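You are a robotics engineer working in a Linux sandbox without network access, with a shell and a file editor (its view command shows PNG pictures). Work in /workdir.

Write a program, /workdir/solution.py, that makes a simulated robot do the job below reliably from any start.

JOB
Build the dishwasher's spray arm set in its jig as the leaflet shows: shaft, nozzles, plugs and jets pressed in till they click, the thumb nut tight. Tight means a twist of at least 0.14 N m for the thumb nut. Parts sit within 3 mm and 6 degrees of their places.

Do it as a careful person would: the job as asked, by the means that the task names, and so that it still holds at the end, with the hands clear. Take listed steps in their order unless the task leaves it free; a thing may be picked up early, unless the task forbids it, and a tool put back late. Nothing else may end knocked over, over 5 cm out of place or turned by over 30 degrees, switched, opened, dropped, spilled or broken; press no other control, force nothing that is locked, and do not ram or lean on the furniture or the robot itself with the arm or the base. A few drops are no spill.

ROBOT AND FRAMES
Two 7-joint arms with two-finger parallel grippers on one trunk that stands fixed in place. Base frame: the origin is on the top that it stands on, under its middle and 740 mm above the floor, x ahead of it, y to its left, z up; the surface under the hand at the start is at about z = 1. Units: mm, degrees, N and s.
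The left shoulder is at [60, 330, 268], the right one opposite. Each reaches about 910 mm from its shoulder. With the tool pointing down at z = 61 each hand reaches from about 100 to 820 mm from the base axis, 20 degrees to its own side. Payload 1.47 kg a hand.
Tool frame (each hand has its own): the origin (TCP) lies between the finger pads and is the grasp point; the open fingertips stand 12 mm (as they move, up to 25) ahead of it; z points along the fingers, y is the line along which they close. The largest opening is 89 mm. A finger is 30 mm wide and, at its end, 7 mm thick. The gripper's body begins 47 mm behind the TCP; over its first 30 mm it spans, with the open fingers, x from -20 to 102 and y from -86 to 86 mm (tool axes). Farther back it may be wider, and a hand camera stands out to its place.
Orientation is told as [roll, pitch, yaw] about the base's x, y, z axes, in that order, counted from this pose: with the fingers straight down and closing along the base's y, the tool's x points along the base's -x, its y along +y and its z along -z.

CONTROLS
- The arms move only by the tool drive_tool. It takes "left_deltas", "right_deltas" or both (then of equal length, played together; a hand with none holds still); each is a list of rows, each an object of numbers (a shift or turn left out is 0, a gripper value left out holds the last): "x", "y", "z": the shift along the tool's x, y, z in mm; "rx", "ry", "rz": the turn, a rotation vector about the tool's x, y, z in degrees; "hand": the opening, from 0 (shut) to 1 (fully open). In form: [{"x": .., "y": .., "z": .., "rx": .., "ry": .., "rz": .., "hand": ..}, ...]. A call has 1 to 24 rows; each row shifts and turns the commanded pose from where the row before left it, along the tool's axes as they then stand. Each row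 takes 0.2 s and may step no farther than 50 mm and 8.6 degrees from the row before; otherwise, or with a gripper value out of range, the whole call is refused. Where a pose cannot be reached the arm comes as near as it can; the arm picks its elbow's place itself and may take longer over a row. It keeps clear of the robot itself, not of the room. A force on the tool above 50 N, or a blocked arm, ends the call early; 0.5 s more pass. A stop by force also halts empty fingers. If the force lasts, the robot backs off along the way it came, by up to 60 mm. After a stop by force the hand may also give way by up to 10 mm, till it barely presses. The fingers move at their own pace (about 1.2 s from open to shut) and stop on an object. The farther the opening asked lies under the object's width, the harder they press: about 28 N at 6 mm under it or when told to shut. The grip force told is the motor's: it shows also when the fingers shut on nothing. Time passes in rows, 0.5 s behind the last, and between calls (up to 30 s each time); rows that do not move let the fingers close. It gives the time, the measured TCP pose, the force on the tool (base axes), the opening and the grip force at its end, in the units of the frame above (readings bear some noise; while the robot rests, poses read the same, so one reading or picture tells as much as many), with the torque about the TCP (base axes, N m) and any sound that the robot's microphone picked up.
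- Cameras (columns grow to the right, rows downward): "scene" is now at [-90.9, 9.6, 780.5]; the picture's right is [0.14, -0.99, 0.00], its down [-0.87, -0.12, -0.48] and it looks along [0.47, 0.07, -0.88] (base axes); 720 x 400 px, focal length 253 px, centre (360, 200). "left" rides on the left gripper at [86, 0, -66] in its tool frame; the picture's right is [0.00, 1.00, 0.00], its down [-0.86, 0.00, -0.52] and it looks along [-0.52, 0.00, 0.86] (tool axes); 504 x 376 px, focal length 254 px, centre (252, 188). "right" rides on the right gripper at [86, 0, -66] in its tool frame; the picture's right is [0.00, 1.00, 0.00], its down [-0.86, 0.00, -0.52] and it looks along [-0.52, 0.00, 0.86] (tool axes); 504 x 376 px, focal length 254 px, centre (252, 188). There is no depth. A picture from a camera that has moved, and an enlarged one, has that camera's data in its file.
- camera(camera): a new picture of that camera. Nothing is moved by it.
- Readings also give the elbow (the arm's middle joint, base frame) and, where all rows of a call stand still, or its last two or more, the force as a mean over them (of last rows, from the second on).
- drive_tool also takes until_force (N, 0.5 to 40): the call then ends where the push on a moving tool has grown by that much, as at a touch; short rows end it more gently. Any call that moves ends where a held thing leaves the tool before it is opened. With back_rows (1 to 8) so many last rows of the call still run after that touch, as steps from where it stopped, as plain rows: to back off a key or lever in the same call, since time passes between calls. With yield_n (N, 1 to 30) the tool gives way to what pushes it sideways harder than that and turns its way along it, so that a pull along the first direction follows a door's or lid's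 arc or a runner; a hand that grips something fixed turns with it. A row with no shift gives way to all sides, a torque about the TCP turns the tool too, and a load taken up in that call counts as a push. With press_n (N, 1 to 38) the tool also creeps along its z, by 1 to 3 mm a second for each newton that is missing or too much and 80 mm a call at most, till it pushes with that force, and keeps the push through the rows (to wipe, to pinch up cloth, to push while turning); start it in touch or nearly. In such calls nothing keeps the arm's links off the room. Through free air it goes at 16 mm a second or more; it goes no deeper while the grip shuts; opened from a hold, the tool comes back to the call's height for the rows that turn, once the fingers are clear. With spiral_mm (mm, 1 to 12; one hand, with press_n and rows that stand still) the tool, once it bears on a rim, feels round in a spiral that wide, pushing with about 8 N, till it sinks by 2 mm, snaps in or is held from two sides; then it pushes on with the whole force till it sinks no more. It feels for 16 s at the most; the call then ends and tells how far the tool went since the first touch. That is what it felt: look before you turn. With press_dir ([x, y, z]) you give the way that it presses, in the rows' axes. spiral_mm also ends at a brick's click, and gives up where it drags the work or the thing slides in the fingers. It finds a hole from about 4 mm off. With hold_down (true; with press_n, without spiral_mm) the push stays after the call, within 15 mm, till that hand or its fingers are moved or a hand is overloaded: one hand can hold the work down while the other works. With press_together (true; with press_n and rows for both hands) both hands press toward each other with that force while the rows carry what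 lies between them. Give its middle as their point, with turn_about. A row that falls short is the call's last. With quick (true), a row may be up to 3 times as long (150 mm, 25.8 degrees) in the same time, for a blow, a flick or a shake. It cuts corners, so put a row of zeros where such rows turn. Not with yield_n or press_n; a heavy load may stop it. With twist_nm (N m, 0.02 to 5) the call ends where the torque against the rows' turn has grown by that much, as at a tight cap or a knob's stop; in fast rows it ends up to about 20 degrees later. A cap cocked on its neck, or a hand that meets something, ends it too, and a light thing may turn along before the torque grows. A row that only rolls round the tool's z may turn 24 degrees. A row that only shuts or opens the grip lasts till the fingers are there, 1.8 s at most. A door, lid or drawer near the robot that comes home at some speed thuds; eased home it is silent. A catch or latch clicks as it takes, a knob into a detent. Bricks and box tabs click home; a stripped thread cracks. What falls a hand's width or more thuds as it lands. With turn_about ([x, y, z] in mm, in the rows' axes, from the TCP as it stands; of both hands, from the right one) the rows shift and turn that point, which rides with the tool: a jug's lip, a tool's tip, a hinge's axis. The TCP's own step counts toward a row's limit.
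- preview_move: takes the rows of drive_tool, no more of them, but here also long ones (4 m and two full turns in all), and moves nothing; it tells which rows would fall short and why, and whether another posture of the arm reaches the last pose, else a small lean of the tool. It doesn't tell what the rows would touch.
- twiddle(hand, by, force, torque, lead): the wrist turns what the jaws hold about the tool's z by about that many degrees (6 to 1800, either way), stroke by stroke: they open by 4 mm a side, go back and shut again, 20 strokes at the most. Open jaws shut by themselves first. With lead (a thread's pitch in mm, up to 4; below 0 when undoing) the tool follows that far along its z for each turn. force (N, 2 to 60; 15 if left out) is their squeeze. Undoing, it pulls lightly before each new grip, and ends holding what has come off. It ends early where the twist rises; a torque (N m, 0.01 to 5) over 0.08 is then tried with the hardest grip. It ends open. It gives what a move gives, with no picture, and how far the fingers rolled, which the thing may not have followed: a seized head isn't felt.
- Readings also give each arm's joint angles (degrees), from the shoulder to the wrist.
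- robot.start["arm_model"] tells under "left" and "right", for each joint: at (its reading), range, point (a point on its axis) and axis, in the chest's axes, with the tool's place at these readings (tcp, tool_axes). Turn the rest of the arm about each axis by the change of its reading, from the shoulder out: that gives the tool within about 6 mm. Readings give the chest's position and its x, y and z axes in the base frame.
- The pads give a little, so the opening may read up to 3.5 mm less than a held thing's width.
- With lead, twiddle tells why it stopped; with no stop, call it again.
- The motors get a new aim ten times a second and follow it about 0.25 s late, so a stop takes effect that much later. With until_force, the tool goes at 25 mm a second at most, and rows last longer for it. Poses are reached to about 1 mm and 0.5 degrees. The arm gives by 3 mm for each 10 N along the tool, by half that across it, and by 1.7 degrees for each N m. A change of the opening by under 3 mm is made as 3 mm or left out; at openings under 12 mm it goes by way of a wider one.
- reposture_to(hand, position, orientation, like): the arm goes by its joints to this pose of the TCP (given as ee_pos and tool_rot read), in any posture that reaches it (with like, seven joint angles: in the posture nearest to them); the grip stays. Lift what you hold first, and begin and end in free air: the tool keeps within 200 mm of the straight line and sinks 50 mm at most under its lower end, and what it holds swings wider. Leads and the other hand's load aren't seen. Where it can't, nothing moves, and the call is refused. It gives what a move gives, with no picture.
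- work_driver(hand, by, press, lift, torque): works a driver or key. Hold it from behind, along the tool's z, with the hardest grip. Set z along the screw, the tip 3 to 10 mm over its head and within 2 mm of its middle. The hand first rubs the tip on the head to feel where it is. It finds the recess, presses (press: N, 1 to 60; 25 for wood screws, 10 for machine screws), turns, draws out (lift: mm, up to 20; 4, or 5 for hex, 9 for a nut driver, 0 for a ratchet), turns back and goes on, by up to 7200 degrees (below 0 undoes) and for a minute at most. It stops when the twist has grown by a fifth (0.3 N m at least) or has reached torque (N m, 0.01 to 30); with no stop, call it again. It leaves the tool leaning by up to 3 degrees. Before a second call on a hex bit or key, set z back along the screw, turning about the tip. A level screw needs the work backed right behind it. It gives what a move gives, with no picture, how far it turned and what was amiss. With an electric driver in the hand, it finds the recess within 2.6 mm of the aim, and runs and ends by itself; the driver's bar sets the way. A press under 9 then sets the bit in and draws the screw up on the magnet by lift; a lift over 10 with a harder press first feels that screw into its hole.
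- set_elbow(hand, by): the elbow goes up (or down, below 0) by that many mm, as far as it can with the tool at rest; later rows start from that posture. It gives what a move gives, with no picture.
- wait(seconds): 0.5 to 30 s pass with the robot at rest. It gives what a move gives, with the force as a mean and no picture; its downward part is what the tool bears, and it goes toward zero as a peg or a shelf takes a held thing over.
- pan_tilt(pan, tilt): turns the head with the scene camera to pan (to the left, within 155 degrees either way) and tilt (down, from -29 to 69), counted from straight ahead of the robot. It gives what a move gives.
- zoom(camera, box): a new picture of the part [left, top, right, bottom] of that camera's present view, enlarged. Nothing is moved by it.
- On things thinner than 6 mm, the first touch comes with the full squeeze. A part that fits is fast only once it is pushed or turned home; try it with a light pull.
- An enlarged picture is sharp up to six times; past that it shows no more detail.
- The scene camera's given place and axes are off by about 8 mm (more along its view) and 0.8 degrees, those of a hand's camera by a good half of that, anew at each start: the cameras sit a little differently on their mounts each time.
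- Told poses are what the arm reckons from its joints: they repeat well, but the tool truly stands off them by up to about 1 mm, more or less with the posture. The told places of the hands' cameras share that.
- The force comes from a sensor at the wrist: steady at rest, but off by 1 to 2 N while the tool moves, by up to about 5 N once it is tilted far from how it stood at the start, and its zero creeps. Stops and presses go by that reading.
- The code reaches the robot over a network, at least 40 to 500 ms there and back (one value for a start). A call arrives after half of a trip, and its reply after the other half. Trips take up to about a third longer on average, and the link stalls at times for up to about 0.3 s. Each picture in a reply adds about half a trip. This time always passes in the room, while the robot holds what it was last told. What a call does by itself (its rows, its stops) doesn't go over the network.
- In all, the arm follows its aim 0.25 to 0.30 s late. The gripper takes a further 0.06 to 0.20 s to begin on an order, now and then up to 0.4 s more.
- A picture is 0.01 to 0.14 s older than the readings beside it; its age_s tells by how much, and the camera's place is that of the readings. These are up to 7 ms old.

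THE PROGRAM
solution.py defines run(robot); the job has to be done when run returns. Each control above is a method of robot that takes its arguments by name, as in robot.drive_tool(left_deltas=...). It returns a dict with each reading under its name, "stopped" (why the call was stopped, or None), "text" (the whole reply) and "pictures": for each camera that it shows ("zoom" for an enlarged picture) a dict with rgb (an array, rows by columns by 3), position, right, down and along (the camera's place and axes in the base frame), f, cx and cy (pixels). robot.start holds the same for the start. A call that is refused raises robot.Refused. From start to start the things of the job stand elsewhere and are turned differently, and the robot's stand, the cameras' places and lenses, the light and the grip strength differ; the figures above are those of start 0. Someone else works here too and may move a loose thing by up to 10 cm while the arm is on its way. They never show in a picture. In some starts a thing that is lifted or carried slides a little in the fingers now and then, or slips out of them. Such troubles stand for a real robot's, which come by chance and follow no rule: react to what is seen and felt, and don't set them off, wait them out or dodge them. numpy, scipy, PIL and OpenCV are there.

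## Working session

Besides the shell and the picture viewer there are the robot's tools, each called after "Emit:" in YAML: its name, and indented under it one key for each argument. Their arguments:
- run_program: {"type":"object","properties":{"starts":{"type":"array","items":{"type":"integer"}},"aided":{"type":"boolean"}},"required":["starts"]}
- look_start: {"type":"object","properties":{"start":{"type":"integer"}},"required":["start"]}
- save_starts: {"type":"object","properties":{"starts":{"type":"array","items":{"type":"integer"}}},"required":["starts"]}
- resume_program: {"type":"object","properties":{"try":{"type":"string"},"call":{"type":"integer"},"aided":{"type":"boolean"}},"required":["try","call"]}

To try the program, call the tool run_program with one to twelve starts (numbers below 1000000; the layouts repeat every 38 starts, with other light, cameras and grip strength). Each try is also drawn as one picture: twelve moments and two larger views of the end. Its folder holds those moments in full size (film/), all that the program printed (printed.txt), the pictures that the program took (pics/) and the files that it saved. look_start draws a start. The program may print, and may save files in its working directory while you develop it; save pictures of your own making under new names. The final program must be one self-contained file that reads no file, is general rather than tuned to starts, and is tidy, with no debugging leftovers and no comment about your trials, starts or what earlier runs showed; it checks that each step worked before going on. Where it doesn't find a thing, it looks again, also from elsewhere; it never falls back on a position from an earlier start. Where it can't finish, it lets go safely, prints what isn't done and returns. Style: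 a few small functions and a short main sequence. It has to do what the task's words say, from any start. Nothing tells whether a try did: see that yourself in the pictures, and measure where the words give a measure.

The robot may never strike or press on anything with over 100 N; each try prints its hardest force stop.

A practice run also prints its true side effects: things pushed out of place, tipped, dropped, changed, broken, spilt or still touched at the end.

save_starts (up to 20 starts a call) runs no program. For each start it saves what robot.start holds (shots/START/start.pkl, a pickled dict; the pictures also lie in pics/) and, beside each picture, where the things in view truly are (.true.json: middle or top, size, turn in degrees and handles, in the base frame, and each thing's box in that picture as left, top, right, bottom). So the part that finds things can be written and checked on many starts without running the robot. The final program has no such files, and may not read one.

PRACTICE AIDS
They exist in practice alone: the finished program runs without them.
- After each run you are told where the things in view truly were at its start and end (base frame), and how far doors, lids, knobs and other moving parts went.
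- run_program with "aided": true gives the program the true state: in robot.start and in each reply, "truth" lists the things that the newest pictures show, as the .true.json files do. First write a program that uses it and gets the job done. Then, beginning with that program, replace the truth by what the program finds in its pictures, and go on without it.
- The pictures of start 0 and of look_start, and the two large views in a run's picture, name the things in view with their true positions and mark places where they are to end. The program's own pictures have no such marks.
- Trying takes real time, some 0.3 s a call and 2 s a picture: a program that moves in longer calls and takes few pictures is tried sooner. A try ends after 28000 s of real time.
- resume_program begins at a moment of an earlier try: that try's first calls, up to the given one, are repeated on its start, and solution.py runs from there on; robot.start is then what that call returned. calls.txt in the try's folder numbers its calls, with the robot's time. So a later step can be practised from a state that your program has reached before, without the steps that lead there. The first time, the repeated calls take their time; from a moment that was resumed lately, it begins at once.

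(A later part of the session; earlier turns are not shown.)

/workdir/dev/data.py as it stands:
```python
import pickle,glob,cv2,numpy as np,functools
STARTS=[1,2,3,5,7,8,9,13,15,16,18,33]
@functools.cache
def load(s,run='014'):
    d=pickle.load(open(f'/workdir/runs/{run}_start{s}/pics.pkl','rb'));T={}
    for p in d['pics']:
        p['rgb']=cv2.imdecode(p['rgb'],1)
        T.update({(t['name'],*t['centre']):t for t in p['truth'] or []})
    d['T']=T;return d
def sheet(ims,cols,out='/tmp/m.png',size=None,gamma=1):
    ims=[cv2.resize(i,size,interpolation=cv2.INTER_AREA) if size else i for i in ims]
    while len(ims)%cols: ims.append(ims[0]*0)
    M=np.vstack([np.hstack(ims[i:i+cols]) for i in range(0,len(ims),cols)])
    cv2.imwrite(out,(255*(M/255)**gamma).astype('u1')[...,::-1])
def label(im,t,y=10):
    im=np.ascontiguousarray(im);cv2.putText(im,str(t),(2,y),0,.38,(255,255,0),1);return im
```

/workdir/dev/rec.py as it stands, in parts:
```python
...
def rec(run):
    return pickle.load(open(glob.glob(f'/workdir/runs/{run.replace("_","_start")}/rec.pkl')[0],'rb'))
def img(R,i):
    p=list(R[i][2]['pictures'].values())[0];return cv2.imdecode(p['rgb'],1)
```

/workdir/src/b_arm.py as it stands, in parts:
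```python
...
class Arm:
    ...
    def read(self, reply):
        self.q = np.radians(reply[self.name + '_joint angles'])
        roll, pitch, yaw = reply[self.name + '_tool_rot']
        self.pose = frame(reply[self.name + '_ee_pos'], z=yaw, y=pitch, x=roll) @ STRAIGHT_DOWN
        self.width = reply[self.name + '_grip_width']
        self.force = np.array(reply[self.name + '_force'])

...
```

```bash
cd /workdir && cat src/g_job.py src/h_mount.py
```

```text
# ---------------------------------------------------------------- taking and putting down

HOVER = 55
ROOM = 14
STAND_UP = (-64, -58, -52, -45)


def grasp(kind, lean, tilts):
    """The tool's pose in a part's axes, leaning so far and clear of the table at each tilt of the part."""
    pad = frame((0, 0, kind.grip + 5), y=lean, x=180)
    for tilt in tilts:
        up = frame(y=tilt)[2, :3]
        spare = min(moved(pad, [(10, 0, 0), (-10, 0, 0)]) @ up) - 5 - kind.shape.underside(tilt)
        pad[:3, 3] += max(0, 1.5 - spare) * up
    return pad @ frame((0, 0, 5 - fingertip(kind.width)))


def grasps(part, straight):
    """Tool poses that take a part, with their costs: along its axis, or in any way that lets it be put down better."""
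    kind, tilt = part.kind, tilt_of(part.pose)
    if tilt > 20:
        return [] if straight else grasps_lying(part)
    ways = [(0, 0)] if straight else [(lean, 0) for lean in (0, -12, 12, -24, 24, 33, -38, -52, -64)]
    ways += [(24, 7), (-52, -4)] if kind.grip > 5 and not straight else []
    turns, rolls = ((-90, 90), range(-18, 19, 6)) if kind in LONG_THINGS else (range(0, 360, 15), (0,))
    return [(part.pose @ frame(z=turn) @ frame((shift, 0, abs(roll) / 3), x=roll) @ grasp(kind, lean, [0]),
             abs(lean) / 15 + abs(shift) / 4 + abs(roll) / 5) for turn in turns for roll in rolls for lean, shift in ways]


def grasps_lying(part):
    """Ways to take a part that has fallen over, so as to stand it up or else to lay it on its side."""
    tilt = tilt_of(part.pose)
    turns = [heading(part.pose[:, 2])] if tilt < 160 else range(0, 360, 30)
    ways = [(0, lean, 0) for lean in STAND_UP] + [(90, lean, 0) for lean in range(-140, -50, 10)]
    ways += [(90, lean, 180) for lean in range(-120, -50, 10)]
    return [(frame(part.pose[:3, 3], z=turn, y=tilt) @ grasp(part.kind, lean, [tilt, after]) @ frame(z=flip),
             after / 10 + abs(lean + 90) / 20) for turn in turns for after, lean, flip in ways if abs(lean + tilt) < 65]


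def backed(pose, distance=HOVER):
    return pose @ frame((0, 0, -distance))


def approach(bench, part, arms):
    """Brings an open hand in front of a part, if it can one of `arms` and straight; gives the arm and its grasp."""
    for _ in range(4):
        for straight, room in ((True, ROOM), (True, 7), (False, ROOM), (False, 7)):
            options = [Option([backed(pose), backed(pose, 25), pose], cost + 6 * bench.blind(backed(pose), part.middle, part)
                              + sum(3 for bad in bench.bad_grasps if difference(bad, pose) < 5))
                       for pose, cost in grasps(part, straight)]
            ranked = bench.rank(options, part.kind.width + room, arms if straight else None, bench.blocks(part))
            if ranked:
                break
        else:
            break
        arm = bench.begin(ranked, part.kind.width + room).arm
        bench.call('wait', seconds=0.5)
        if bench.refresh(arm, part):
            poses = [pose for pose, _ in grasps(part, straight) if difference(backed(pose), arm.pose) < 12]
            if poses:
                return arm, min(poses, key=lambda pose: difference(backed(pose), arm.pose))
        elif not bench.refresh(bench.look(part.middle, 230, (35, 20, 50), part), part):
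            break
    bench.forget(part)
    raise Failed(f'the {part.kind.name} is not where it was seen, or out of reach')


def pick(bench, part, arms):
    """Takes a part up from the table; gives the arm that holds it."""
    arm, pose = approach(bench, part, arms)
    bench.drive(arm, backed(pose, HOVER - 8))
    bench.drive(arm, pose, 5, until_force=8)
    if difference(arm.pose, pose) < 4:
        bench.grip(arm, 0)
    if abs(arm.width - part.kind.width + 0.7) > 2.2:
        bench.grip(arm, part.kind.width + 7)
        bench.drive(arm, backed(pose))
        bench.forget(part)
        bench.bad_grasps.append(pose)
        raise Failed(f'the fingers missed the {part.kind.name}')
    bench.things.remove(part)
    arm.carry(part)
    bench.drive(arm, raised(backed(pose, HOVER - 15), 20), 15)
    return arm


def check_hold(bench, arm, picture):
    """Finds in a picture how the part really sits between the fingers; tells how well it was made out."""
    shape, view = arm.held.kind.shape, picture.unmasked()
    pad = picture.tool @ frame((0, 0, fingertip(arm.width) - 5))
    pose, support = fit(shape, picture.tool @ arm.hold, [view], (1.5, 0.3, 0.1, 0.3, 2, 1), 2.5, pad)
    if support < 0.6:
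        turned = [(shape, pad @ frame(y=turn) @ inverse(pad) @ picture.tool @ arm.hold) for turn in range(-30, 31, 3)]
        for _, _, guess in match(view, turned, 12)[:3]:
            slid, better = fit(shape, guess, [view], (3, 0.3, 3, 0.3, 4, 1), 2.5, pad)
            if better > support + 0.1:
                pose, support = slid, better
    arm.hold = inverse(picture.tool) @ pose
    return support


def release(bench, arm):
    """Opens the fingers a little and draws them back; gives the part where they left it."""
    part = arm.held
    part.pose, part.pictures = arm.pose @ arm.hold, ()
    arm.carry(None)
    bench.grip(arm, part.kind.width + 8)
    bench.drive(arm, raised(backed(arm.pose), 5), 20)
    return part


def free_spots(bench, arms):
    """Level places on the table with room around them, in easy reach of one of the arms, each with a cost."""
    spots, blocks = bench.spots, bench.blocks()[1:] + bench.columns()
    room = np.minimum(distance_to(blocks, spots), distance_to(blocks, spots + (0, 0, 180)) - 60)
    reach = np.min([np.abs(length(spots - arm.base) - 450) for arm in arms], 0)
    merit = np.minimum(room, 70) - 0.2 * reach + 20 * (distance_to([bench.mat], spots) < 0) - 30 * np.minimum(bench.doubt, 1)
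    merit[(np.abs(distance_to([bench.mat], spots)) < 25) | (room < 35) | (reach > 260)] = -np.inf
    for _ in range(10):
        if merit.max() > -np.inf:
            best = spots[merit.argmax()]
            yield bench.foot(best), -merit.max() / 30
            merit[length(spots - best) < 70] = -np.inf


def put_down(bench, arm, arms):
    """Puts the held part where one of the arms can take it better: upright if the grip allows it, else on its side."""
    kind, ahead = arm.held.kind, inverse(arm.hold)[:3, 2]
    options, obstacles = [], bench.blocks()[1:] + bench.columns()
    spots = [*free_spots(bench, arms), (bench.foot(arm.held.middle), 2)]
    for tilt in (0,) if kind in LONG_THINGS else (0, 90):
        now = inverse(arm.hold @ frame(z=heading(ahead) if tilt else 0))
        then = grasp(kind, STAND_UP[0] if tilt else 0, [tilt, 0]) @ frame(z=90 * (kind in LONG_THINGS))
        places = [(rest_pose(kind, spot, heading(arm.held.pose[:, 0]) + turn, tilt), cost + tilt / 5)
                  for spot, cost in spots for turn in range(0, 360, 30)]
        later = [Option([place @ then]) for place, _ in places]
        handy = {id(option.poses) for option in bench.rank(later, kind.width + ROOM, None if tilt else arms)}
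        for (place, cost), option in zip(places, later):
            pose = place @ now
            if tilt_of(pose) > 105 and distance_to(obstacles, moved(pose, np.array(arm.load)[:, :3])).min() > 8:
                options.append(Option([raised(pose, 50), pose, raised(backed(pose), 5)], cost + 8 * (id(option.poses) not in handy)))
    pose = bench.begin(bench.rank(options, kind.width + 8, [arm])).poses[1]
    bench.drive(arm, raised(pose, 10), 15)
    bench.drive(arm, raised(pose, -4), 0.6, until_force=3)
    bench.things.append(release(bench, arm))


# ---------------------------------------------------------------- mounting

PRESSED_IN = (SHAFT, PLUG, NOZZLE, JET)
NUT_TORQUE = 0.22
NUT_LEAD = 1.25
# The shaft's end meets the palm when it is this far behind the TCP.
PALM = 42.5


@dataclass
class Seat:
    """Where a kind of part belongs in the axes of the thing under it, and how far it slides in or on."""
    kind: Kind
    base: Thing
    place: tuple
    depth: float
    tried: bool = False
    fast: bool = False

    @property
    def home(self):
        return self.base.pose @ frame(self.place)

    @property
    def mark(self):
        """The point to aim by: the seat's middle on top of the thing under it."""
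        return moved(self.base.pose, self.place) + (0, 0, self.depth * (self.kind in PRESSED_IN))

    def tool(self, hold, near):
        """The tool's pose with the held part at home, turned as little as may be from the pose `near`."""
        turn = heading((inverse(self.home) @ near @ hold)[:, 0])
        return self.home @ frame(z=round(turn / self.kind.symmetry) * self.kind.symmetry) @ inverse(hold)

    def lowest(self, tool):
        """That pose, raised to keep the palm off the shaft's end."""
        return raised(tool, max(0, self.home[2, 3] + self.depth - PALM - tool[2, 3]))


def ways_in(bench, seat, hold, arms):
    """The ways to bring a held part from where its seat is in view down onto it, best first."""
    options = []
    for turn in range(-90, 270, max(seat.kind.symmetry, 30)):
        home = seat.tool(hold, frame(z=turn, x=180))
        for aside in (-70, 70) if seat.kind in LONG_THINGS else (0,):
            above = raised(home, seat.depth + 35) @ frame((0, aside, 0))
            cost = 6 * bench.blind(above, seat.mark + (0, 0, 6), seat.base)
            options.append(Option([above, raised(home, seat.depth), seat.lowest(home)], cost))
    return bench.rank(options, seat.kind.width + 8, arms)


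def locate(bench, thing, point, picture, screens):
    """Corrects the place of the jig and all that is in it, by one of these things around a point; tells how well."""
    shape, view = thing.kind.shape, picture.behind(bench.clutter(thing, -0.5) + screens)
    slack = (2, 2, 0.1, 0, 0, thing.kind.symmetry == 180)
    fits = [fit(shape, pose, [view], slack, 3, frame(point)) for pose in (thing.pose, match(view, [(shape, thing.pose)], 10)[0][2])]
    pose, support = fits[int(fits[1][1] > fits[0][1] + 0.02)]
    if support > 0.35:
        change = pose @ inverse(thing.pose)
        for other in bench.things:
            other.pose = change @ other.pose if other.mounted else other.pose
    return support


def line_up(bench, arm, seat):
    """Brings the held part just over the mouth of its seat; gives the tool's pose with the part at home."""
    bench.begin(ways_in(bench, seat, arm.hold, [arm]))
    bench.call('wait', seconds=0.5)
    if seat.kind in LONG_THINGS:
        picture = bench.picture(arm)
    else:
        picture = bench.picture(arm, moved(arm.pose @ arm.hold, seat.kind.shape.middle), 70)
    if check_hold(bench, arm, picture) < 0.35 or tilt_of(arm.hold) < 170:
        raise Failed(f'the {seat.kind.name} sits askew in the fingers')
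    screens = Thing(seat.kind, arm.pose @ arm.hold).blocks()
    if seat.kind in LONG_THINGS:
        locate(bench, bench.jig, seat.mark, picture, screens)
    if locate(bench, seat.base, seat.mark, bench.picture(arm, seat.mark, 90), screens) < 0.35:
        raise Failed(f'the seat of the {seat.kind.name} was not made out')
    home = seat.tool(arm.hold, arm.pose)
    bench.drive(arm, raised(home, seat.depth + 12), 20)
    return home


def enter(bench, arm, seat, home):
    """Feels the held part into the mouth of its seat, and searches around if it is caught on the rim."""
    def sunk():
        return home[2, 3] + seat.depth - arm.pose[2, 3]

    way, enough = (7, 0.3) if seat.kind in PRESSED_IN else (6, 2.5) if seat.kind is NUT else (20, 6)
    bench.drive(arm, raised(home, seat.depth + 3), 2, until_force=6)
    seat.tried = True
    bench.drive(arm, raised(home, seat.depth - way), 0.7, yield_n=1, until_force=7)
    if sunk() < enough:
        bench.play(arm, [{'z': 0}] * 3, press_n=9, spiral_mm=4)
    if sunk() < enough:
        bench.drive(arm, raised(home, seat.depth + 25), 5)
        raise Failed(f'the {seat.kind.name} did not find its way in')


def set_in(bench, arm, seat):
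    """Takes the held part to its seat and as far home as the grip allows, and lets go of it."""
    home, clicks = line_up(bench, arm, seat), bench.clicks
    enter(bench, arm, seat, home)
    if seat.kind is NUT:
        arm.carry(None)
        return tighten(bench, arm, seat)
    if seat.kind in PRESSED_IN:
        bench.drive(arm, raised(arm.pose, -23), 1, yield_n=1, until_force=26)
    else:
        bench.drive(arm, seat.lowest(home), 3, yield_n=2, until_force=8)
    seat.fast = seat.kind in PRESSED_IN and bench.clicks > clicks
    release(bench, arm)


def tighten(bench, arm, seat):
    """Turns the nut between the fingers until it takes the torque, and draws the hand back."""
    for _ in range(6):
        reply = bench.call('twiddle', hand=arm.name, by=1800, force=15, torque=NUT_TORQUE, lead=NUT_LEAD)
        height = arm.pose[2, 3] - fingertip(NUT.width) - NUT.grip - seat.home[2, 3]
        if reply['stopped'] or height < -3:
            break
    seat.fast = 'torque asked for' in str(reply['stopped'])
    bench.grip(arm, NUT.width + ROOM)
    bench.drive(arm, backed(arm.pose), 20)


def fasten(bench, seat):
    """Finishes a part that sits loosely in its seat: turns the nut, presses the others home with shut fingers."""
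    width, clicks = NUT.width + ROOM if seat.kind is NUT else 0, bench.clicks
    touch = grasp(NUT, 0, [0]) if seat.kind is NUT else frame((0, 0, seat.kind.shape.height + fingertip(0)), x=180)
    poses = [seat.home @ frame((0, 0, 5), z=turn) @ touch for turn in range(0, 360, 30)]
    option = bench.begin(bench.rank([Option([raised(pose, 30), pose]) for pose in poses], width), width)
    arm, pose = option.arm, option.poses[1]
    bench.drive(arm, raised(pose, 10), 10)
    bench.drive(arm, raised(pose, -6 * (seat.kind is not NUT)), 1, until_force=5)
    if seat.kind is NUT:
        return tighten(bench, arm, seat)
    bench.play(arm, [{'z': 0}] * 12, press_n=33)
    bench.drive(arm, raised(pose, 45), 10)
    seat.fast = bench.clicks > clicks


def is_filled(bench, seat):
    """Looks, from up to three sides, whether a part of the right kind is in the seat."""
    kind, part = seat.kind, Thing(seat.kind, seat.home)
    for _ in range(3):
        arm = bench.look(part.middle + (0, 0, 8), 300 if kind in LONG_THINGS else 230, (30, 45, 15))
        picture = bench.picture(arm) if kind in LONG_THINGS else bench.picture(arm, part.middle, 80)
        view = picture.behind(bench.clutter(margin=-0.5))
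        pose, support = fit(kind.shape, match(view, [(kind.shape, part.pose)], 8)[0][2], [view], (2, 2, 1, 1, 1, 1), 2)
        if support > FOUND and colour_share(view, kind, pose) > 0.35:
            return True
    return False


def mount(bench, seat):
    """Fetches a part and mounts it, trying again when something goes amiss; gives the mounted part."""
    arms = [arm for arm in bench.arms if ways_in(bench, seat, inverse(grasp(seat.kind, 0, [0])), [arm])]
    bench.setbacks = 0
    for _ in range(16):
        try:
            for arm in bench.arms:
                if arm.held:
                    put_down(bench, arm, arms)
            seat.tried = seat.tried and is_filled(bench, seat)
            if not seat.tried:
                arm = pick(bench, bench.find(seat.kind), arms)
                if arm in arms and tilt_of(arm.hold) > 173:
                    set_in(bench, arm, seat)
            elif seat.kind in (*PRESSED_IN, NUT):
                fasten(bench, seat)
            else:
                seat.fast = True
        except Missing:
            raise
        except Failed as failure:
            print(f'Trying again: {failure}')
            bench.setbacks += 1
        if seat.fast:
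            bench.things.append(Thing(seat.kind, seat.home, mounted=True))
            return bench.things[-1]
    raise Failed(f'the {seat.kind.name} could not be mounted')


def build(bench):
    def stack(kind, base):
        height = 20 if base is shaft else base.kind.shape.height
        depth = shaft.pose[2, 3] + SHAFT.shape.height - base.pose[2, 3] - height
        return mount(bench, Seat(kind, base, (0, 0, height), depth))

    def fill(kind, bar, holes):
        for hole in holes:
            mount(bench, Seat(kind, bar, (0, hole, bar.kind.shape.height - 8), 8))

    shaft = mount(bench, Seat(SHAFT, bench.jig, (0, 0, 14), 12))
    wash_arm = stack(WASH_ARM, stack(BUSH, stack(RING, shaft)))
    fill(PLUG, wash_arm, (-167, 167))
    fill(NOZZLE, wash_arm, (-45, 45, -85, 85, -125, 125))
    rinse_arm = stack(RINSE_ARM, stack(SLEEVE, wash_arm))
    fill(JET, rinse_arm, (-75, -165, 75, 165))
    stack(NUT, stack(BUSH, rinse_arm))


def stand_clear(bench):
    """Puts down whatever is still held, and parks both arms."""
    for arm in bench.arms:
        try:
            if arm.held:
                put_down(bench, arm, bench.arms)
            bench.park(arm)
        except Failed as failure:
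            print(f'The {arm.name} hand stays where it is: {failure}')


def run(robot):
    bench = Bench(robot)
    try:
        bench.survey()
        build(bench)
    except Failed as failure:
        print(f'Not done: {failure}')
    stand_clear(bench)
```

```bash
cd /workdir && cat dev/mk.sh dev/trace.py dev/lg.sh dev/ed.py dev/off.py dev/rec.py; sh dev/mk.sh; python -m pyflakes solution.py 2>&1 | head
```

```text
cd /workdir; cat src/*.py dev/trace.py "$@" > solution.py; python3 -c "import solution"; wc -l src/*.py | tail -1


# ======== DEV TRACE
import pickle as _pk, time as _tm, traceback as _tb
np.set_printoptions(suppress=True, precision=1, linewidth=250)
_LOG=[];_REC=[];_T=[0]
def _log(*a): _LOG.append(f'{len(_REC):4d} {_T[0]:6.1f} '+' '.join(map(str,a)))
def _six(a,b=None):
    d=a if b is None else a@inverse(b);return f"{a[:3,3]-(0 if b is None else b[:3,3])} r{Rotation.from_matrix(d[:3,:3]).as_rotvec(degrees=True)}"
class _Proxy:
    def __init__(s,r): s._r=r;s.start=r.start;s.Refused=r.Refused
    def __getattr__(s,n):
        def f(**k):
            _snap()
            try: r=getattr(s._r,n)(**k)
            except s.Refused as e: _REC.append((n,k,str(e)));_log('   REFUSED',n,str(e)[:200]);raise
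            keep=dict(r);keep['pictures']={c:dict(p,rgb=cv2.imencode('.png',p['rgb'])[1]) for c,p in r.get('pictures',{}).items() if n in('camera','zoom')}
            _REC.append((n,k,keep));_T[0]=r.get('time_s',_T[0])
            h=k.get('hand') or ('left' if 'left_deltas' in k else 'right');x={a:b for a,b in k.items() if a not in('left_deltas','right_deltas','position','orientation','like','hand','seconds','camera','box')}
            if 'left_ee_pos' in r:
                extra=[l[:150] for l in r['text'].split('\n') if not l.startswith(('left_','right_','chest','head pan','time_s','stops so far'))]
                extra=' | '.join(extra).replace('the force on the tool changed by as much as was asked','FORCE').split('; the commanded')[0]
                if x or extra or 'hand' in str(k.get(h+'_deltas')): _log('     ',n[:5],h[0],x or '',np.array(r[h+'_ee_pos']),np.array(r[h+'_tool_rot']),'F',np.array(r[h+'_force']),'w',r[h+'_grip_width'],round(r[h+'_grip_force']),extra)
            return r
        return f
_B=[];_ST=[]
def _snap():
    for b in _B: _ST.append(dict(n=len(_REC),bench={k:(np.float16(v) if k=='doubt' and v is not None else list(v) if isinstance(v,list) else v) for k,v in vars(b).items() if k in('room','unknown','mat','spots','doubt')},things=[(t.kind.name,t.pose,t.mounted) for t in b.things],arms=[dict(q=a.q,pose=a.pose,width=a.width,camera_error=a.camera_error,hold=a.hold,load=a.load,held=a.held and a.held.kind.name) for a in b.arms]))
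def _wrap(owner,name,before=None,after=None):
    g=owner if isinstance(owner,dict) else None;f=g[name] if g else getattr(owner,name)
    def w(*a,**k):
        m=before(*a,**k) if before else None
        r=f(*a,**k)
        if after: after(m,r,*a,**k)
        return r
    g.__setitem__(name,w) if g else setattr(owner,name,w)
_G=globals()
_wrap(Bench,'__init__',None,lambda m,r,b,*x:_B.append(b))
def _th(t): return f'{t.kind.name}{t.middle.round().astype(int)}t{tilt_of(t.pose):.0f}'
_wrap(_G,'calibrate',None,lambda m,r,a,*x:_log('cal',a.name,round(r,2),_six(a.camera_error)))
_wrap(Bench,'scan',lambda b,a:(len(b.things),len(_REC)),lambda m,r,b,a:_log('scan',a.name,a.pose[:3,3].round(),'pics',len(_REC)-m[1],*[_th(t) for t in b.things[m[0]:]]))
_wrap(Bench,'refresh',lambda b,a,t:t.middle,lambda m,r,b,a,t:_log('  refresh',a.name,r,_th(t),t.middle-m))
_wrap(_G,'mount',lambda b,s:_log('MOUNT',s.kind.name,tuple(map(float,s.place))))
_wrap(_G,'put_down',lambda b,a,*x:_log('  PUTDOWN',a.name,a.held.kind.name,round(180-tilt_of(a.hold))))
_wrap(_G,'check_hold',lambda b,a,*x:a.hold,lambda m,r,b,a,*x:_log('  hold',r and round(r,2),_six(a.hold,m),'at',a.hold[:3,3]))
_wrap(_G,'locate',lambda b,t,p,*x:inverse(t.pose)@frame(p),lambda m,r,b,t,p,*x:_log('  locate',t.kind.name,r and round(r,2),_six(t.pose@m,frame(p)),'at',(t.pose@m)[:3,3]))
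_F=[0];_wrap(_G,'fit',None,lambda m,r,*x:_F.__setitem__(0,r))
_wrap(_G,'is_filled',None,lambda m,r,b,s:_log('  filled',r,round(_F[0][1],2),_six(_F[0][0],s.home)))
_wrap(_G,'fasten',lambda b,s:_log('  FASTEN'))
_wrap(_G,'line_up',None,lambda m,r,b,a,s:_log('  home',r[:3,3],'now',a.pose[:3,3]))
_print=print
def print(*a): _log('PRINT',*a);_print(*[str(x)[:110] for x in a])
_run=run
def run(robot):
    t=_tm.time();c=_tm.process_time()
    try: _run(_Proxy(robot))
    except Exception: _log(_tb.format_exc());_print(_tb.format_exc()[-400:])
    _print('real',round(_tm.time()-t),'cpu',round(_tm.process_time()-c),'calls',len(_REC))
    _pk.dump(_ST,open('states.pkl','wb'));open('log.txt','w').write('\n'.join(_LOG)+'\n');_pk.dump((robot.start,_REC),open('rec.pkl','wb'))
#!/bin/sh
# lg.sh run from to
awk -v a=$2 -v b=$3 '$1>=a && $1<=b' /workdir/runs/$(echo $1|sed s/_/_start/)/log.txt | sed -E "s/stops so far[^|]*\|?//; s/ +/ /g; s/\[ /[/g; s/'//g; s/yield_n/y/; s/until_force/uf/; s/ \((left|right) hand\)//; s/stopped in row/st/" | cut -c1-${4:-200}
def sub(f,*pairs):
    import glob
    f=glob.glob('/workdir/src/'+f+'*')[0] if '/' not in f else f
    s=open(f).read()
    for a,b in zip(pairs[::2],pairs[1::2]):
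        assert s.count(a)==1,(f,a,s.count(a)); s=s.replace(a,b)
    open(f,'w').write(s)
def fn(f,name,new):
    """replace a def/class by name"""
    import glob,ast
    f=glob.glob('/workdir/src/'+f+'*')[0];s=open(f).read();L=s.split('\n')
    n=[n for n in ast.walk(ast.parse(s)) if getattr(n,'name',None)==name and hasattr(n,'body')];assert len(n)==1,(name,len(n));n=n[0]
    a=min([n.lineno]+[d.lineno for d in n.decorator_list]);b=n.end_lineno
    if not new.strip():
        while b<len(L) and not L[b].strip(): b+=1
    L[a-1:b]=new.strip('\n').split('\n') if new.strip() else []
    open(f,'w').write('\n'.join(L))
import sys;sys.path.insert(0,'/workdir/dev')
exec(open('/workdir/dev/vis.py').read())
from rec import rec,img
import pickle,time
class Fake:
    class Refused(Exception): pass
    def __init__(s,start): s.start=start;s.st=dict(start,stopped=None)
    def reposture_to(s,hand,position,orientation,like):
        s.st.update({hand+'_ee_pos':position,hand+'_tool_rot':orientation,hand+'_joint angles':like});return s.st
def plain(n,jig):
    b=Bench(Fake(pickle.load(open(f'/workdir/shots/{n}/start.pkl','rb'))))
    b.jig=Thing(JIG,frame((*jig,0)),mounted=True);o=b.jig.pose
    b.things+=[b.jig,Thing(LEAFLET,o@frame((225,0,0),y=25))];b.mat,b.room=block(o,*MAT),[block(o,*c) for c in SURROUNDINGS]
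    b.spots=np.mgrid[10:o[0,3]+350:20,o[1,3]-455:o[1,3]+570:20,12:13].reshape(3,-1).T;b.doubt=np.zeros(len(b.spots))
    for a in b.arms: a.q=PARKED.copy();a.pose=a.tool(a.q[None])[0]
    return b
KINDS={k.name:k for k in (*SMALL_PARTS,*LONG_THINGS,JIG,LEAFLET)}
def at(run,call):
    """bench as it was just before this call"""
    st,R=rec(run);S=pickle.load(open(f'/workdir/runs/{run.replace("_","_start")}/states.pkl','rb'))
    s=[s for s in S if s['n']<=call][-1];b=Bench(Fake(st));b.__dict__.update(s['bench'])
    b.things=[Thing(KINDS[k],p,mounted=m) for k,p,m in s['things']];b.jig=b.things[0] if b.things else None
    for a,d in zip(b.arms,s['arms']):
        a.__dict__.update(d);a.held=a.held and Thing(KINDS[a.held],a.pose@a.hold)
    return b,R
def pic(run,i):
    b,R=at(run,i);n,k,r=R[i];p=list(r['pictures'].values())[0]
    return Picture(b.arms[k['camera']=='right'],dict(p,rgb=cv2.imdecode(p['rgb'],1)))
import functools;rec=functools.cache(rec)
import sys;sys.path.insert(0,'/workdir/dev')
import pickle,cv2,numpy as np,glob
from data import sheet,label
np.set_printoptions(suppress=True,precision=1,linewidth=220)
def rec(run):
    return pickle.load(open(glob.glob(f'/workdir/runs/{run.replace("_","_start")}/rec.pkl')[0],'rb'))
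def img(R,i):
    p=list(R[i][2]['pictures'].values())[0];return cv2.imdecode(p['rgb'],1)
 1367 total
python3.13: No module named pyflakes
```

Emit:
run_program:
  starts: [0,13,15,18,24,2]
  aided: true

```text
start 0: the program ran to its end; ended at 1258 s after 623 calls; force stops 0; side effects: none; picture: runs/024_start0/film.png
truly, at the start (base frame, mm): seal ring middle [529.0, -311.0, 6.0], turned 58.0 degrees; bearing bush middle [518.0, 10.0, 7.0], turned 95.0 degrees; bearing bush middle [251.0, -132.0, 7.0], turned 85.0 degrees; spacer sleeve middle [159.0, -113.0, 12.0], turned -77.0 degrees; wash arm middle [274.0, 103.0, 12.0], turned -88.0 degrees; rinse arm middle [461.0, 132.0, 10.0], turned -94.0 degrees; arm shaft middle [494.0, -186.0, 64.0], turned 48.0 degrees; flush plug middle [498.0, 498.0, 13.0], turned -82.0 degrees; flush plug middle [541.0, 553.0, 13.0], turned 170.0 degrees; wash nozzle middle [303.0, 355.0, 13.0], turned -81.0 degrees; wash nozzle middle [518.0, 351.0, 13.0], turned 98.0 degrees; wash nozzle middle [305.0, 521.0, 13.0], turned -53.0 degrees; wash nozzle middle [603.0, 411.0, 11.0], turned 142.0 degrees; rinse jet middle [440.0, -124.0, 13.0], turned 57.0 degrees; rinse jet middle [399.0, -172.0, 13.0], turned -16.0 degrees; rinse jet middle [548.0, -122.0, 11.0], turned 82.0 degrees
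truly, at the end (base frame, mm): bearing bush middle [251.0, -132.0, 7.0], turned 85.0 degrees; spacer sleeve middle [159.0, -113.0, 12.0], turned -77.0 degrees; wash arm middle [431.0, 592.0, 10.0], turned 2.0 degrees; rinse arm middle [461.0, 132.0, 10.0], turned -94.0 degrees; arm shaft middle [369.0, 130.0, 76.0], turned 91.0 degrees; flush plug middle [498.0, 498.0, 13.0], turned -82.0 degrees; flush plug middle [541.0, 553.0, 13.0], turned 170.0 degrees; wash nozzle middle [303.0, 355.0, 13.0], turned -81.0 degrees; wash nozzle middle [518.0, 351.0, 13.0], turned 98.0 degrees; wash nozzle middle [231.0, 411.0, 13.0], turned -54.0 degrees; wash nozzle middle [305.0, 521.0, 13.0], turned -53.0 degrees; wash nozzle middle [603.0, 411.0, 11.0], turned 142.0 degrees; thumb nut middle [117.0, -4.0, 9.0], turned -114.0 degrees
Trying again: the seat of the wash arm was not made out
Trying again: the wash arm is not where it was seen, or out of reach
Trying again: the wash arm is not where it was seen, or out of reach
Trying again: the wash arm is not where it was seen, or out of reach
Trying again: the wash arm is not where it was seen, or out of reach
Trying again: the wash arm is not where it was seen, or out of reach
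Trying again: the wash arm is not where it was seen, or out of reach
Trying again: the wash arm is not where it was seen, or out of reach
Trying again: the wash arm is not where it was seen, or out of reach
Trying again: the wash arm is not where it was seen, or out of reach
Trying again: the wash arm is not where it was seen, or out of reach
Trying again: the wash arm is not where it was seen, or out of reach
Trying again: the wash arm is not where it was seen, or out of reach
Trying again: the wash arm is not where it was seen, or out of reach
Trying again: the wash arm is not where it was seen, or out of reach
Trying again: the wash arm is not where it was seen, or out of reach
Not done: the wash arm could not be mounted
real 1566 cpu 349 calls 623

start 13: the program ran to its end; ended at 1250 s after 609 calls; force stops 0; side effects: none; picture: runs/024_start13/film.png
truly, at the start (base frame, mm): seal ring middle [120.0, -187.0, 4.0], turned 14.0 degrees; bearing bush middle [416.0, -406.0, 7.0], turned 74.0 degrees; bearing bush middle [275.0, -284.0, 7.0], turned -77.0 degrees; spacer sleeve middle [108.0, -70.0, 12.0], turned 80.0 degrees; wash arm middle [227.0, 50.0, 12.0], turned -88.0 degrees; rinse arm middle [401.0, -4.0, 10.0], turned -88.0 degrees; arm shaft middle [229.0, -231.0, 64.0], turned 178.0 degrees; flush plug middle [201.0, 281.0, 13.0], turned -145.0 degrees; flush plug middle [562.0, 343.0, 11.0], turned -83.0 degrees; wash nozzle middle [474.0, 470.0, 11.0], turned -145.0 degrees; wash nozzle middle [511.0, 345.0, 8.0], turned 89.0 degrees; wash nozzle middle [480.0, 292.0, 13.0], turned 126.0 degrees; wash nozzle middle [442.0, 275.0, 13.0], turned 20.0 degrees; wash nozzle middle [560.0, 427.0, 11.0], turned 135.0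 degrees; wash nozzle middle [148.0, 333.0, 11.0], turned -144.0 degrees; rinse jet middle [340.0, -255.0, 13.0], turned -126.0 degrees
truly, at the end (base frame, mm): bearing bush middle [319.0, 30.0, 117.0], turned 77.0 degrees; spacer sleeve middle [319.0, 30.0, 84.0], turned 142.0 degrees; wash arm middle [319.0, 30.0, 62.0], turned -90.0 degrees; rinse arm middle [319.0, 29.0, 104.0], turned -90.0 degrees; arm shaft middle [320.0, 30.0, 76.0], turned -90.0 degrees; flush plug middle [319.0, -137.0, 75.0], turned 110.0 degrees; wash nozzle middle [319.0, 75.0, 75.0], turned 66.0 degrees; wash nozzle middle [319.0, -15.0, 75.0], turned -54.0 degrees; wash nozzle middle [319.0, -55.0, 75.0], turned -100.0 degrees; rinse jet middle [320.0, -46.0, 115.0], turned -116.0 degrees; rinse jet middle [320.0, -136.0, 115.0], turned 137.0 degrees; rinse jet middle [318.0, 194.0, 115.0], turned -8.0 degrees; rinse jet middle [319.0, 104.0, 115.0], turned -76.0 degrees; thumb nut middle [320.0, 30.0, 132.0], turned -56.0 degrees
Trying again: the jet slipped out of the fingers
real 2007 cpu 202 calls 609

start 15: the program ran to its end; ended at 1369 s after 582 calls; force stops 0; side effects: none; picture: runs/024_start15/film.png
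truly, at the start (base frame, mm): seal ring middle [525.0, -183.0, 6.0], turned -170.0 degrees; bearing bush middle [267.0, -162.0, 7.0], turned 77.0 degrees; spacer sleeve middle [236.0, -85.0, 14.0], turned -167.0 degrees; wash arm middle [221.0, 141.0, 12.0], turned 71.0 degrees; rinse arm middle [466.0, 39.0, 10.0], turned -91.0 degrees; arm shaft middle [473.0, -244.0, 64.0], turned -25.0 degrees; flush plug middle [344.0, 334.0, 13.0], turned 177.0 degrees; flush plug middle [533.0, 526.0, 11.0], turned 85.0 degrees; wash nozzle middle [514.0, 250.0, 13.0], turned 5.0 degrees; wash nozzle middle [529.0, 436.0, 13.0], turned -83.0 degrees; wash nozzle middle [525.0, 284.0, 13.0], turned -13.0 degrees; wash nozzle middle [400.0, 491.0, 10.0], turned 180.0 degrees; wash nozzle middle [457.0, 337.0, 13.0], turned -33.0 degrees; rinse jet middle [422.0, -233.0, 13.0], turned -140.0 degrees; rinse jet middle [585.0, -185.0, 11.0], turned 13.0 degrees; rinse jet middle [591.0, -226.0, 11.0], turned -167.0 degrees
truly, at the end (base frame, mm): bearing bush middle [370.0, 79.0, 117.0], turned 128.0 degrees; spacer sleeve middle [369.0, 80.0, 84.0], turned -180.0 degrees; wash arm middle [369.0, 79.0, 62.0], turned 90.0 degrees; rinse arm middle [369.0, 79.0, 104.0], turned -90.0 degrees; arm shaft middle [370.0, 80.0, 76.0], turned -1.0 degrees; flush plug middle [369.0, -88.0, 75.0], turned 11.0 degrees; wash nozzle middle [368.0, 124.0, 76.0], turned 4.0 degrees; wash nozzle middle [369.0, 34.0, 75.0], turned -92.0 degrees; rinse jet middle [370.0, -86.0, 115.0], turned 53.0 degrees; thumb nut middle [370.0, 80.0, 132.0], turned 169.0 degrees
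real 2261 cpu 208 calls 582

start 18: the program ran to its end; ended at 1535 s after 712 calls; force stops 0; side effects: arm jet on the floor; picture: runs/024_start18/film.png
truly, at the start (base frame, mm): seal ring middle [635.0, -173.0, 4.0], turned -78.0 degrees; bearing bush middle [148.0, -236.0, 5.0], turned 130.0 degrees; bearing bush middle [443.0, -127.0, 7.0], turned -89.0 degrees; spacer sleeve middle [238.0, -163.0, 14.0], turned 136.0 degrees; wash arm middle [266.0, 160.0, 12.0], turned 95.0 degrees; rinse arm middle [468.0, 214.0, 10.0], turned 90.0 degrees; arm shaft middle [591.0, -91.0, 62.0], turned 29.0 degrees; flush plug middle [172.0, 393.0, 11.0], turned 125.0 degrees; wash nozzle middle [613.0, 431.0, 11.0], turned -165.0 degrees; wash nozzle middle [515.0, 610.0, 11.0], turned -177.0 degrees; wash nozzle middle [518.0, 533.0, 13.0], turned 145.0 degrees; wash nozzle middle [337.0, 601.0, 13.0], turned -142.0 degrees; wash nozzle middle [399.0, 593.0, 13.0], turned 146.0 degrees; rinse jet middle [446.0, -64.0, 13.0], turned 178.0 degrees; rinse jet middle [324.0, -103.0, 13.0], turned -35.0 degrees; thumb nut middle [527.0, -87.0, 11.0], turned -72.0 degrees
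truly, at the end (base frame, mm): bearing bush middle [148.0, -236.0, 5.0], turned 130.0 degrees; wash arm middle [370.0, 179.0, 62.0], turned 90.0 degrees; rinse arm middle [369.0, 179.0, 104.0], turned 90.0 degrees; arm shaft middle [370.0, 180.0, 76.0], turned 0.0 degrees; flush plug middle [371.0, 12.0, 75.0], turned 82.0 degrees; thumb nut middle [527.0, -87.0, 11.0], turned -72.0 degrees
Trying again: the fingers missed the jet
Not done: no jet was found
real 2252 cpu 279 calls 712

start 24: the program ran to its end; ended at 1301 s after 557 calls; force stops 0; side effects: none; picture: runs/024_start24/film.png
truly, at the start (base frame, mm): seal ring middle [320.0, -266.0, 6.0], turned -125.0 degrees; bearing bush middle [625.0, -270.0, 5.0], turned -16.0 degrees; bearing bush middle [486.0, -301.0, 7.0], turned -137.0 degrees; spacer sleeve middle [623.0, -349.0, 12.0], turned -19.0 degrees; wash arm middle [131.0, -61.0, 10.0], turned -88.0 degrees; rinse arm middle [443.0, 15.0, 10.0], turned -89.0 degrees; arm shaft middle [280.0, -168.0, 64.0], turned 86.0 degrees; flush plug middle [274.0, 159.0, 13.0], turned -100.0 degrees; flush plug middle [252.0, 288.0, 13.0], turned 96.0 degrees; wash nozzle middle [539.0, 283.0, 13.0], turned 65.0 degrees; rinse jet middle [426.0, -400.0, 7.0], turned 63.0 degrees; rinse jet middle [555.0, -335.0, 11.0], turned -35.0 degrees; rinse jet middle [570.0, -253.0, 11.0], turned 32.0 degrees; thumb nut middle [384.0, -284.0, 11.0], turned -34.0 degrees; spray arm jig middle [369.0, 30.0, 55.0], turned -90.0 degrees; leaflet middle [646.0, 30.0, 133.0], turned -90.0 degrees
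truly, at the end (base frame, mm): seal ring middle [369.0, 30.0, 38.0], turned -100.0 degrees; bearing bush middle [369.0, 30.0, 47.0], turned -59.0 degrees; spacer sleeve middle [623.0, -349.0, 12.0], turned -19.0 degrees; wash arm middle [33.0, -67.0, 10.0], turned -97.0 degrees; rinse arm middle [443.0, 15.0, 10.0], turned -89.0 degrees; arm shaft middle [369.0, 30.0, 76.0], turned 90.0 degrees; flush plug middle [274.0, 159.0, 13.0], turned -100.0 degrees; flush plug middle [252.0, 288.0, 13.0], turned 96.0 degrees; wash nozzle middle [539.0, 283.0, 13.0], turned 65.0 degrees; wash nozzle middle [223.0, 222.0, 13.0], turned 16.0 degrees; wash nozzle middle [604.0, 294.0, 11.0], turned -143.0 degrees; thumb nut middle [384.0, -284.0, 11.0], turned -34.0 degrees
Trying again: the fingers missed the wash arm
Trying again: the fingers missed the wash arm
Trying again: the fingers missed the wash arm
Trying again: the fingers missed the wash arm
Trying again: the fingers missed the wash arm
Trying again: the right arm has no free way
Trying again: the wash arm is not where it was seen, or out of reach
Not done: no wash arm was found
real 1898 cpu 623 calls 557

start 2: the program ran to its end; ended at 563 s after 245 calls; force stops 0; side effects: none; picture: runs/024_start2/film.png
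truly, at the start (base frame, mm): seal ring middle [218.0, -20.0, 6.0], turned -76.0 degrees; bearing bush middle [622.0, 51.0, 5.0], turned -67.0 degrees; bearing bush middle [462.0, -116.0, 7.0], turned -53.0 degrees; spacer sleeve middle [272.0, 24.0, 14.0], turned 100.0 degrees; wash arm middle [284.0, 303.0, 12.0], turned -90.0 degrees; rinse arm middle [471.0, 343.0, 10.0], turned 92.0 degrees; arm shaft middle [133.0, 209.0, 62.0], turned 111.0 degrees; flush plug middle [297.0, 619.0, 13.0], turned 63.0 degrees; flush plug middle [134.0, 568.0, 11.0], turned -113.0 degrees; wash nozzle middle [134.0, 492.0, 11.0], turned -142.0 degrees; wash nozzle middle [195.0, 557.0, 11.0], turned 61.0 degrees; wash nozzle middle [225.0, 431.0, 13.0], turned -48.0 degrees; wash nozzle middle [348.0, 794.0, 8.0], turned 173.0 degrees; wash nozzle middle [265.0, 582.0, 13.0], turned 113.0 degrees; wash nozzle middle [534.0, 634.0, 13.0], turned -134.0 degrees; rinse jet middle [191.0, -44.0, 7.0], turned -100.0 degrees
truly, at the end (base frame, mm): seal ring middle [370.0, 330.0, 122.0], turned 41.0 degrees; bearing bush middle [622.0, 51.0, 5.0], turned -67.0 degrees; bearing bush middle [462.0, -116.0, 7.0], turned -53.0 degrees; spacer sleeve middle [272.0, 24.0, 14.0], turned 100.0 degrees; wash arm middle [284.0, 303.0, 12.0], turned -90.0 degrees; rinse arm middle [471.0, 343.0, 10.0], turned 92.0 degrees; arm shaft middle [369.0, 330.0, 76.0], turned 179.0 degrees; flush plug middle [297.0, 619.0, 13.0], turned 63.0 degrees; rinse jet middle [191.0, -44.0, 7.0], turned -100.0 degrees; rinse jet middle [149.0, 36.0, 11.0], turned -162.0 degrees; thumb nut middle [515.0, -67.0, 11.0], turned -85.0 degrees
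Not done: no seal ring was found
real 841 cpu 250 calls 245
```

```bash
cd /workdir && grep -n "MOUNT\|PRINT\|PUTDOWN" runs/024_start0/log.txt | head -12; grep -n "MOUNT wash" runs/024_start0/log.txt; awk '/MOUNT wash/{f=1} f' runs/024_start0/log.txt | head -24 | sed -E "s/ +/ /g" | cut -c1-200; echo; echo ==== 2; awk '/MOUNT seal/{f=1} f' runs/024_start2/log.txt | head -24 | sed -E "s/ +/ /g" | cut -c1-220
```

```text
11:  76  185.0 MOUNT shaft (0.0, 0.0, 14.0)
35: 103  246.7 MOUNT seal ring (0.0, 0.0, 20.0)
53: 124  289.7 MOUNT bush (0.0, 0.0, 8.0)
70: 147  334.4 MOUNT wash arm (0.0, 0.0, 10.0)
80: 160  354.1 PRINT Trying again: the seat of the wash arm was not made out
81: 160  354.1   PUTDOWN left wash arm 0
90: 173  382.7 PRINT Trying again: the wash arm is not where it was seen, or out of reach
96: 187  411.1 PRINT Trying again: the wash arm is not where it was seen, or out of reach
114: 225  480.9 PRINT Trying again: the wash arm is not where it was seen, or out of reach
133: 274  570.9 PRINT Trying again: the wash arm is not where it was seen, or out of reach
147: 301  630.9 PRINT Trying again: the wash arm is not where it was seen, or out of reach
165: 336  700.3 PRINT Trying again: the wash arm is not where it was seen, or out of reach
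70: 147  334.4 MOUNT wash arm (0.0, 0.0, 10.0)
 147 334.4 MOUNT wash arm (0.0, 0.0, 10.0)
 148 337.2 drive l [368.9 100.8 185.7] [-0.1 1. 90. ] F [-0.2 -0.1 0.1] w 64.1 0 left joints allow a turn about the tool's z of: [130.0, -240.0]
 152 341.5 refresh left True wash arm[274 102 22]t0 [ 2. 0.7 -0.4]
 153 343.3 drive l [274.9 102. 83.8] [ 0.4 0. 92.1] F [-0.3 -0.4 -0.2] w 64.1 0 left joints allow a turn about the tool's z of: [180.0, -260.0]
 154 346.2 drive l {'until_force': 8} [272.8 101.2 35.3] [-0.1 0.3 92.1] F [0. 0. 0.] w 64.1 0 left joints allow a turn about the tool's z of: [140.0, -220.0]
 155 348.4 drive l [272.8 101.7 35.6] [-0.2 0.4 92.3] F [ 0.2 -0.8 0.7] w 50.1 28 left joints allow a turn about the tool's z of: [140.0, -220.0]
 156 351.1 drive l [273.9 100.7 95.8] [-0.2 0. 92.4] F [-0.2 0.1 -1.1] w 50.1 27 left joints allow a turn about the tool's z of: [180.0, -260.0]
 159 354.1 hold 0.76 [-0.9 0.1 0.9] r[0. 0.2 0.1] at [-1.2 0.1 34.9]
 159 354.1 locate jig 0.71 [ 0.3 -1.6 -0. ] r[ 0. 0. -0.1] at [369.3 128.8 52. ]
 160 354.1 locate bush 0 [0. 0. 0.] r[0. 0. 0.] at [369.3 128.8 52. ]
 160 354.1 PRINT Trying again: the seat of the wash arm was not made out
 160 354.1 PUTDOWN left wash arm 0
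 163 366.4 drive l [432. 592.3 45.3] [ 0. 0.2 -177.6] F [-0.3 -0.1 -0.6] w 50.1 28 left joints allow a turn about the tool's z of: [150.0, -250.0]
 164 370.1 drive l {'until_force': 3} [432.2 592.3 38.8] [ 0. 0.3 -177.6] F [-0.2 -0.3 0.3] w 50.1 28 left joints allow a turn about the tool's z of: [180.0, -250.0] | stopped in row 14 (left hand): F
 165 372.4 drive l [431. 593.3 38.9] [ 0. 0.3 -177.6] F [0.1 0. 0.1] w 57.7 0 left joints allow a turn about the tool's z of: [180.0, -250.0]
 166 373.9 drive l [430.5 593.2 98.1] [ -0.1 0.3 -177.6] F [0.3 0.2 0. ] w 57.7 0 left joints allow a turn about the tool's z of: [140.0, -210.0]
 167 375.6 drive l [430.7 593.2 97.9] [ 0. 0.3 -177.6] F [0.1 0.2 0.1] w 63.6 0 left joints allow a turn about the tool's z of: [140.0, -210.0]
 170 378.0 refresh left False wash arm[431 592 24]t0 [0. 0. 0.]
 171 380.8 drive l [430.7 592. 94. ] [ 0. 0.3 -177.6] F [0.2 0.2 0.1] w 88.8 0 left joints allow a turn about the tool's z of: [140.0, -210.0]
 173 382.7 refresh left False wash arm[431 592 24]t0 [0. 0. 0.]
 173 382.7 PRINT Trying again: the wash arm is not where it was seen, or out of reach
 180 386.0 scan left [391. 573. 239.] pics 6 wash arm[432 592 22]t0
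 181 403.6 drive l [390.7 572.5 238.6] [ 0.1 31. -180. ] F [-0.3 0.7 0.1] w 63.6 0 left joints allow a turn about the tool's z of: [180.0, -260.0]
 184 406.7 refresh left False wash arm[432 592 22]t0 [0. 0. 0.]

==== 2
 94 229.5 MOUNT seal ring (0.0, 0.0, 20.0)
 95 231.5 drive l [365.7 329.3 159.8] [ -0.1 -0.5 -117.7] F [-0.3 0.5 0.3] w 42.4 0 left joints allow a turn about the tool's z of: [130.0, -280.0]
 101 242.2 refresh left True seal ring[218 -21 6]t0 [-0.5 -0.6 0. ]
 102 244.0 drive l [218.2 -20.7 76.2] [-0.1 -0.1 60.2] F [-0.1 0.4 0.6] w 42.4 0 left joints allow a turn about the tool's z of: [120.0, -220.0]
 103 246.9 drive l {'until_force': 8} [216.7 -20.7 29. ] [ 0.1 -0.5 59.8] F [0. 0.5 0.5] w 42.4 0 left joints allow a turn about the tool's z of: [130.0, -270.0]
 104 248.7 drive l [216.9 -20.6 29.2] [ 0.1 -0.5 59.8] F [0.1 0.4 0.7] w 27.5 26 left joints allow a turn about the tool's z of: [130.0, -270.0]
 105 250.7 drive l [217.1 -21.3 89.2] [ 0.1 -0.5 59.8] F [-0.1 0.4 0.1] w 27.5 26 left joints allow a turn about the tool's z of: [120.0, -230.0]
 109 256.5 hold 0.71 [-2.6 -0.1 3.1] r[ 0.1 -0.9 -0.1] at [-2.8 -0.1 30.3]
 110 256.5 locate shaft 0.64 [-0.7 0.4 -0. ] r[ 0. 0. -0.] at [368.2 329.5 34. ]
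 111 259.2 drive l [370.8 329.4 178.9] [ -0.1 0.8 179.7] F [0.3 0.4 0.4] w 27.5 26 left joints allow a turn about the tool's z of: [230.0, -230.0]
 111 259.2 home [370.6 329.5 64.3] now [370.8 329.4 178.9]
 112 261.1 drive l {'until_force': 6} [370.6 329.3 170. ] [ 0. 0.9 179.7] F [-0.2 0.6 0.4] w 27.5 26 left joints allow a turn about the tool's z of: [230.0, -230.0]
 113 266.9 drive l {'yield_n': 1, 'until_force': 7} [370.5 329. 149.5] [ 0. 0.9 179.7] F [-0.1 0.4 0.4] w 27.5 26 left joints allow a turn about the tool's z of: [220.0, -220.0]
 114 268.4 drive l {'yield_n': 2, 'until_force': 8} [371.5 329.4 146.6] [ 0. 0.9 179.7] F [-1.2 0.6 0.1] w 27.2 26 left joints allow a turn about the tool's z of: [220.0, -220.0] | stopped in row 4 (left hand): FORCE
 115 269.7 drive l [371.7 329.3 147.7] [ 0. 0.9 179.7] F [-0.2 0.4 0.4] w 36.5 0 left joints allow a turn about the tool's z of: [220.0, -220.0]
 116 271.2 drive l [370.2 329.2 208.2] [ 0. 1. 179.7] F [-0.2 0.2 0.4] w 36.5 0 left joints allow a turn about the tool's z of: [240.0, -240.0]
 117 273.6 drive l [370.2 329.2 207.8] [ 0. 0.9 179.7] F [-0.3 0.3 0.2] w 88.3 0 left joints allow a turn about the tool's z of: [240.0, -240.0]
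 123 284.1 filled False 0.35 [1.4 2.7 0.1] r[-0.1 -0. -0. ]
 127 287.9 scan left [336. -50. 239.] pics 3
 130 296.2 scan left [370. 298. 239.] pics 2
 137 302.2 scan left [429. 638. 238.] pics 6
 145 321.0 scan right [104. -89. 238.] pics 6
 151 338.1 scan left [257. 374. 226.] pics 4
 157 349.3 scan left [391. -83. 238.] pics 5
```

```bash
cd /workdir && cat > dev/lg.sh <<'EOF'
#!/bin/sh
# lg.sh run from to
awk -v a=$2 -v b=$3 '$1>=a && $1<=b' /workdir/runs/$(echo $1|sed s/_/_start/)/log.txt | sed -E "s/(left|right) joints allow[^]]*\] ?\|?//; s/stops so far[^|]*\|?//; s/ +/ /g; s/\[ /[/g; s/'//g; s/yield_n/y/; s/until_force/uf/; s/ \((left|right) hand\)//; s/stopped in row/st/" | cut -c1-${4:-200}
EOF
python - <<'EOF'
import re
s=open('/workdir/dev/trace.py').read()
s=s.replace("'time_s','stops so far'))","'time_s','stops so far','left joints','right joints'))")
open('/workdir/dev/trace.py','w').write(s)
EOF
cat dev/vis.py; cat > /tmp/a.py <<'EOF'
exec(open('/workdir/dev/off.py').read())
st,R=rec('024_0')
st,R2=rec('024_2')
ims=[label(img(R,i),str(i)) for i in (158,159,169,172)]+[label(img(R2,i),str(i)) for i in (118,120) if R2[i][0] in('zoom','camera')]
sheet(ims,3)
EOF
python /tmp/a.py
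```

```text
import sys,types,glob
sys.path.insert(0,'/workdir/dev')
from data import *
for f in sorted(glob.glob('/workdir/src/*.py')): exec(compile(open(f).read(),f,'exec'))
np.set_printoptions(suppress=True,precision=2,linewidth=200)
def P(p,err=np.eye(4)): return Picture(types.SimpleNamespace(camera_error=err,width=p['width'],pose=p['tool']),p)
def draw(pic,items,k=2,crop=None,gamma=.7):
    im=cv2.resize((255*(pic.rgb/255)**gamma).astype('u1'),None,fx=k,fy=k,interpolation=cv2.INTER_CUBIC)
    for it,col in zip(items,itertools.cycle([(255,0,0),(0,255,255),(255,255,0)])):
        for u,v in pic.outline(*it)[1]:
            if abs(u)<2000 and abs(v)<2000: cv2.circle(im,(int(((u+.5)*k-.5)*16),int(((v+.5)*k-.5)*16)),10,col,-1,cv2.LINE_AA,4)
    if crop is not None:
        u,v=(pic.project(crop[0])+.5)*k;im=cv2.getRectSubPix(im,(crop[1],crop[1]),(float(round(u)),float(round(v))))
    return im
```

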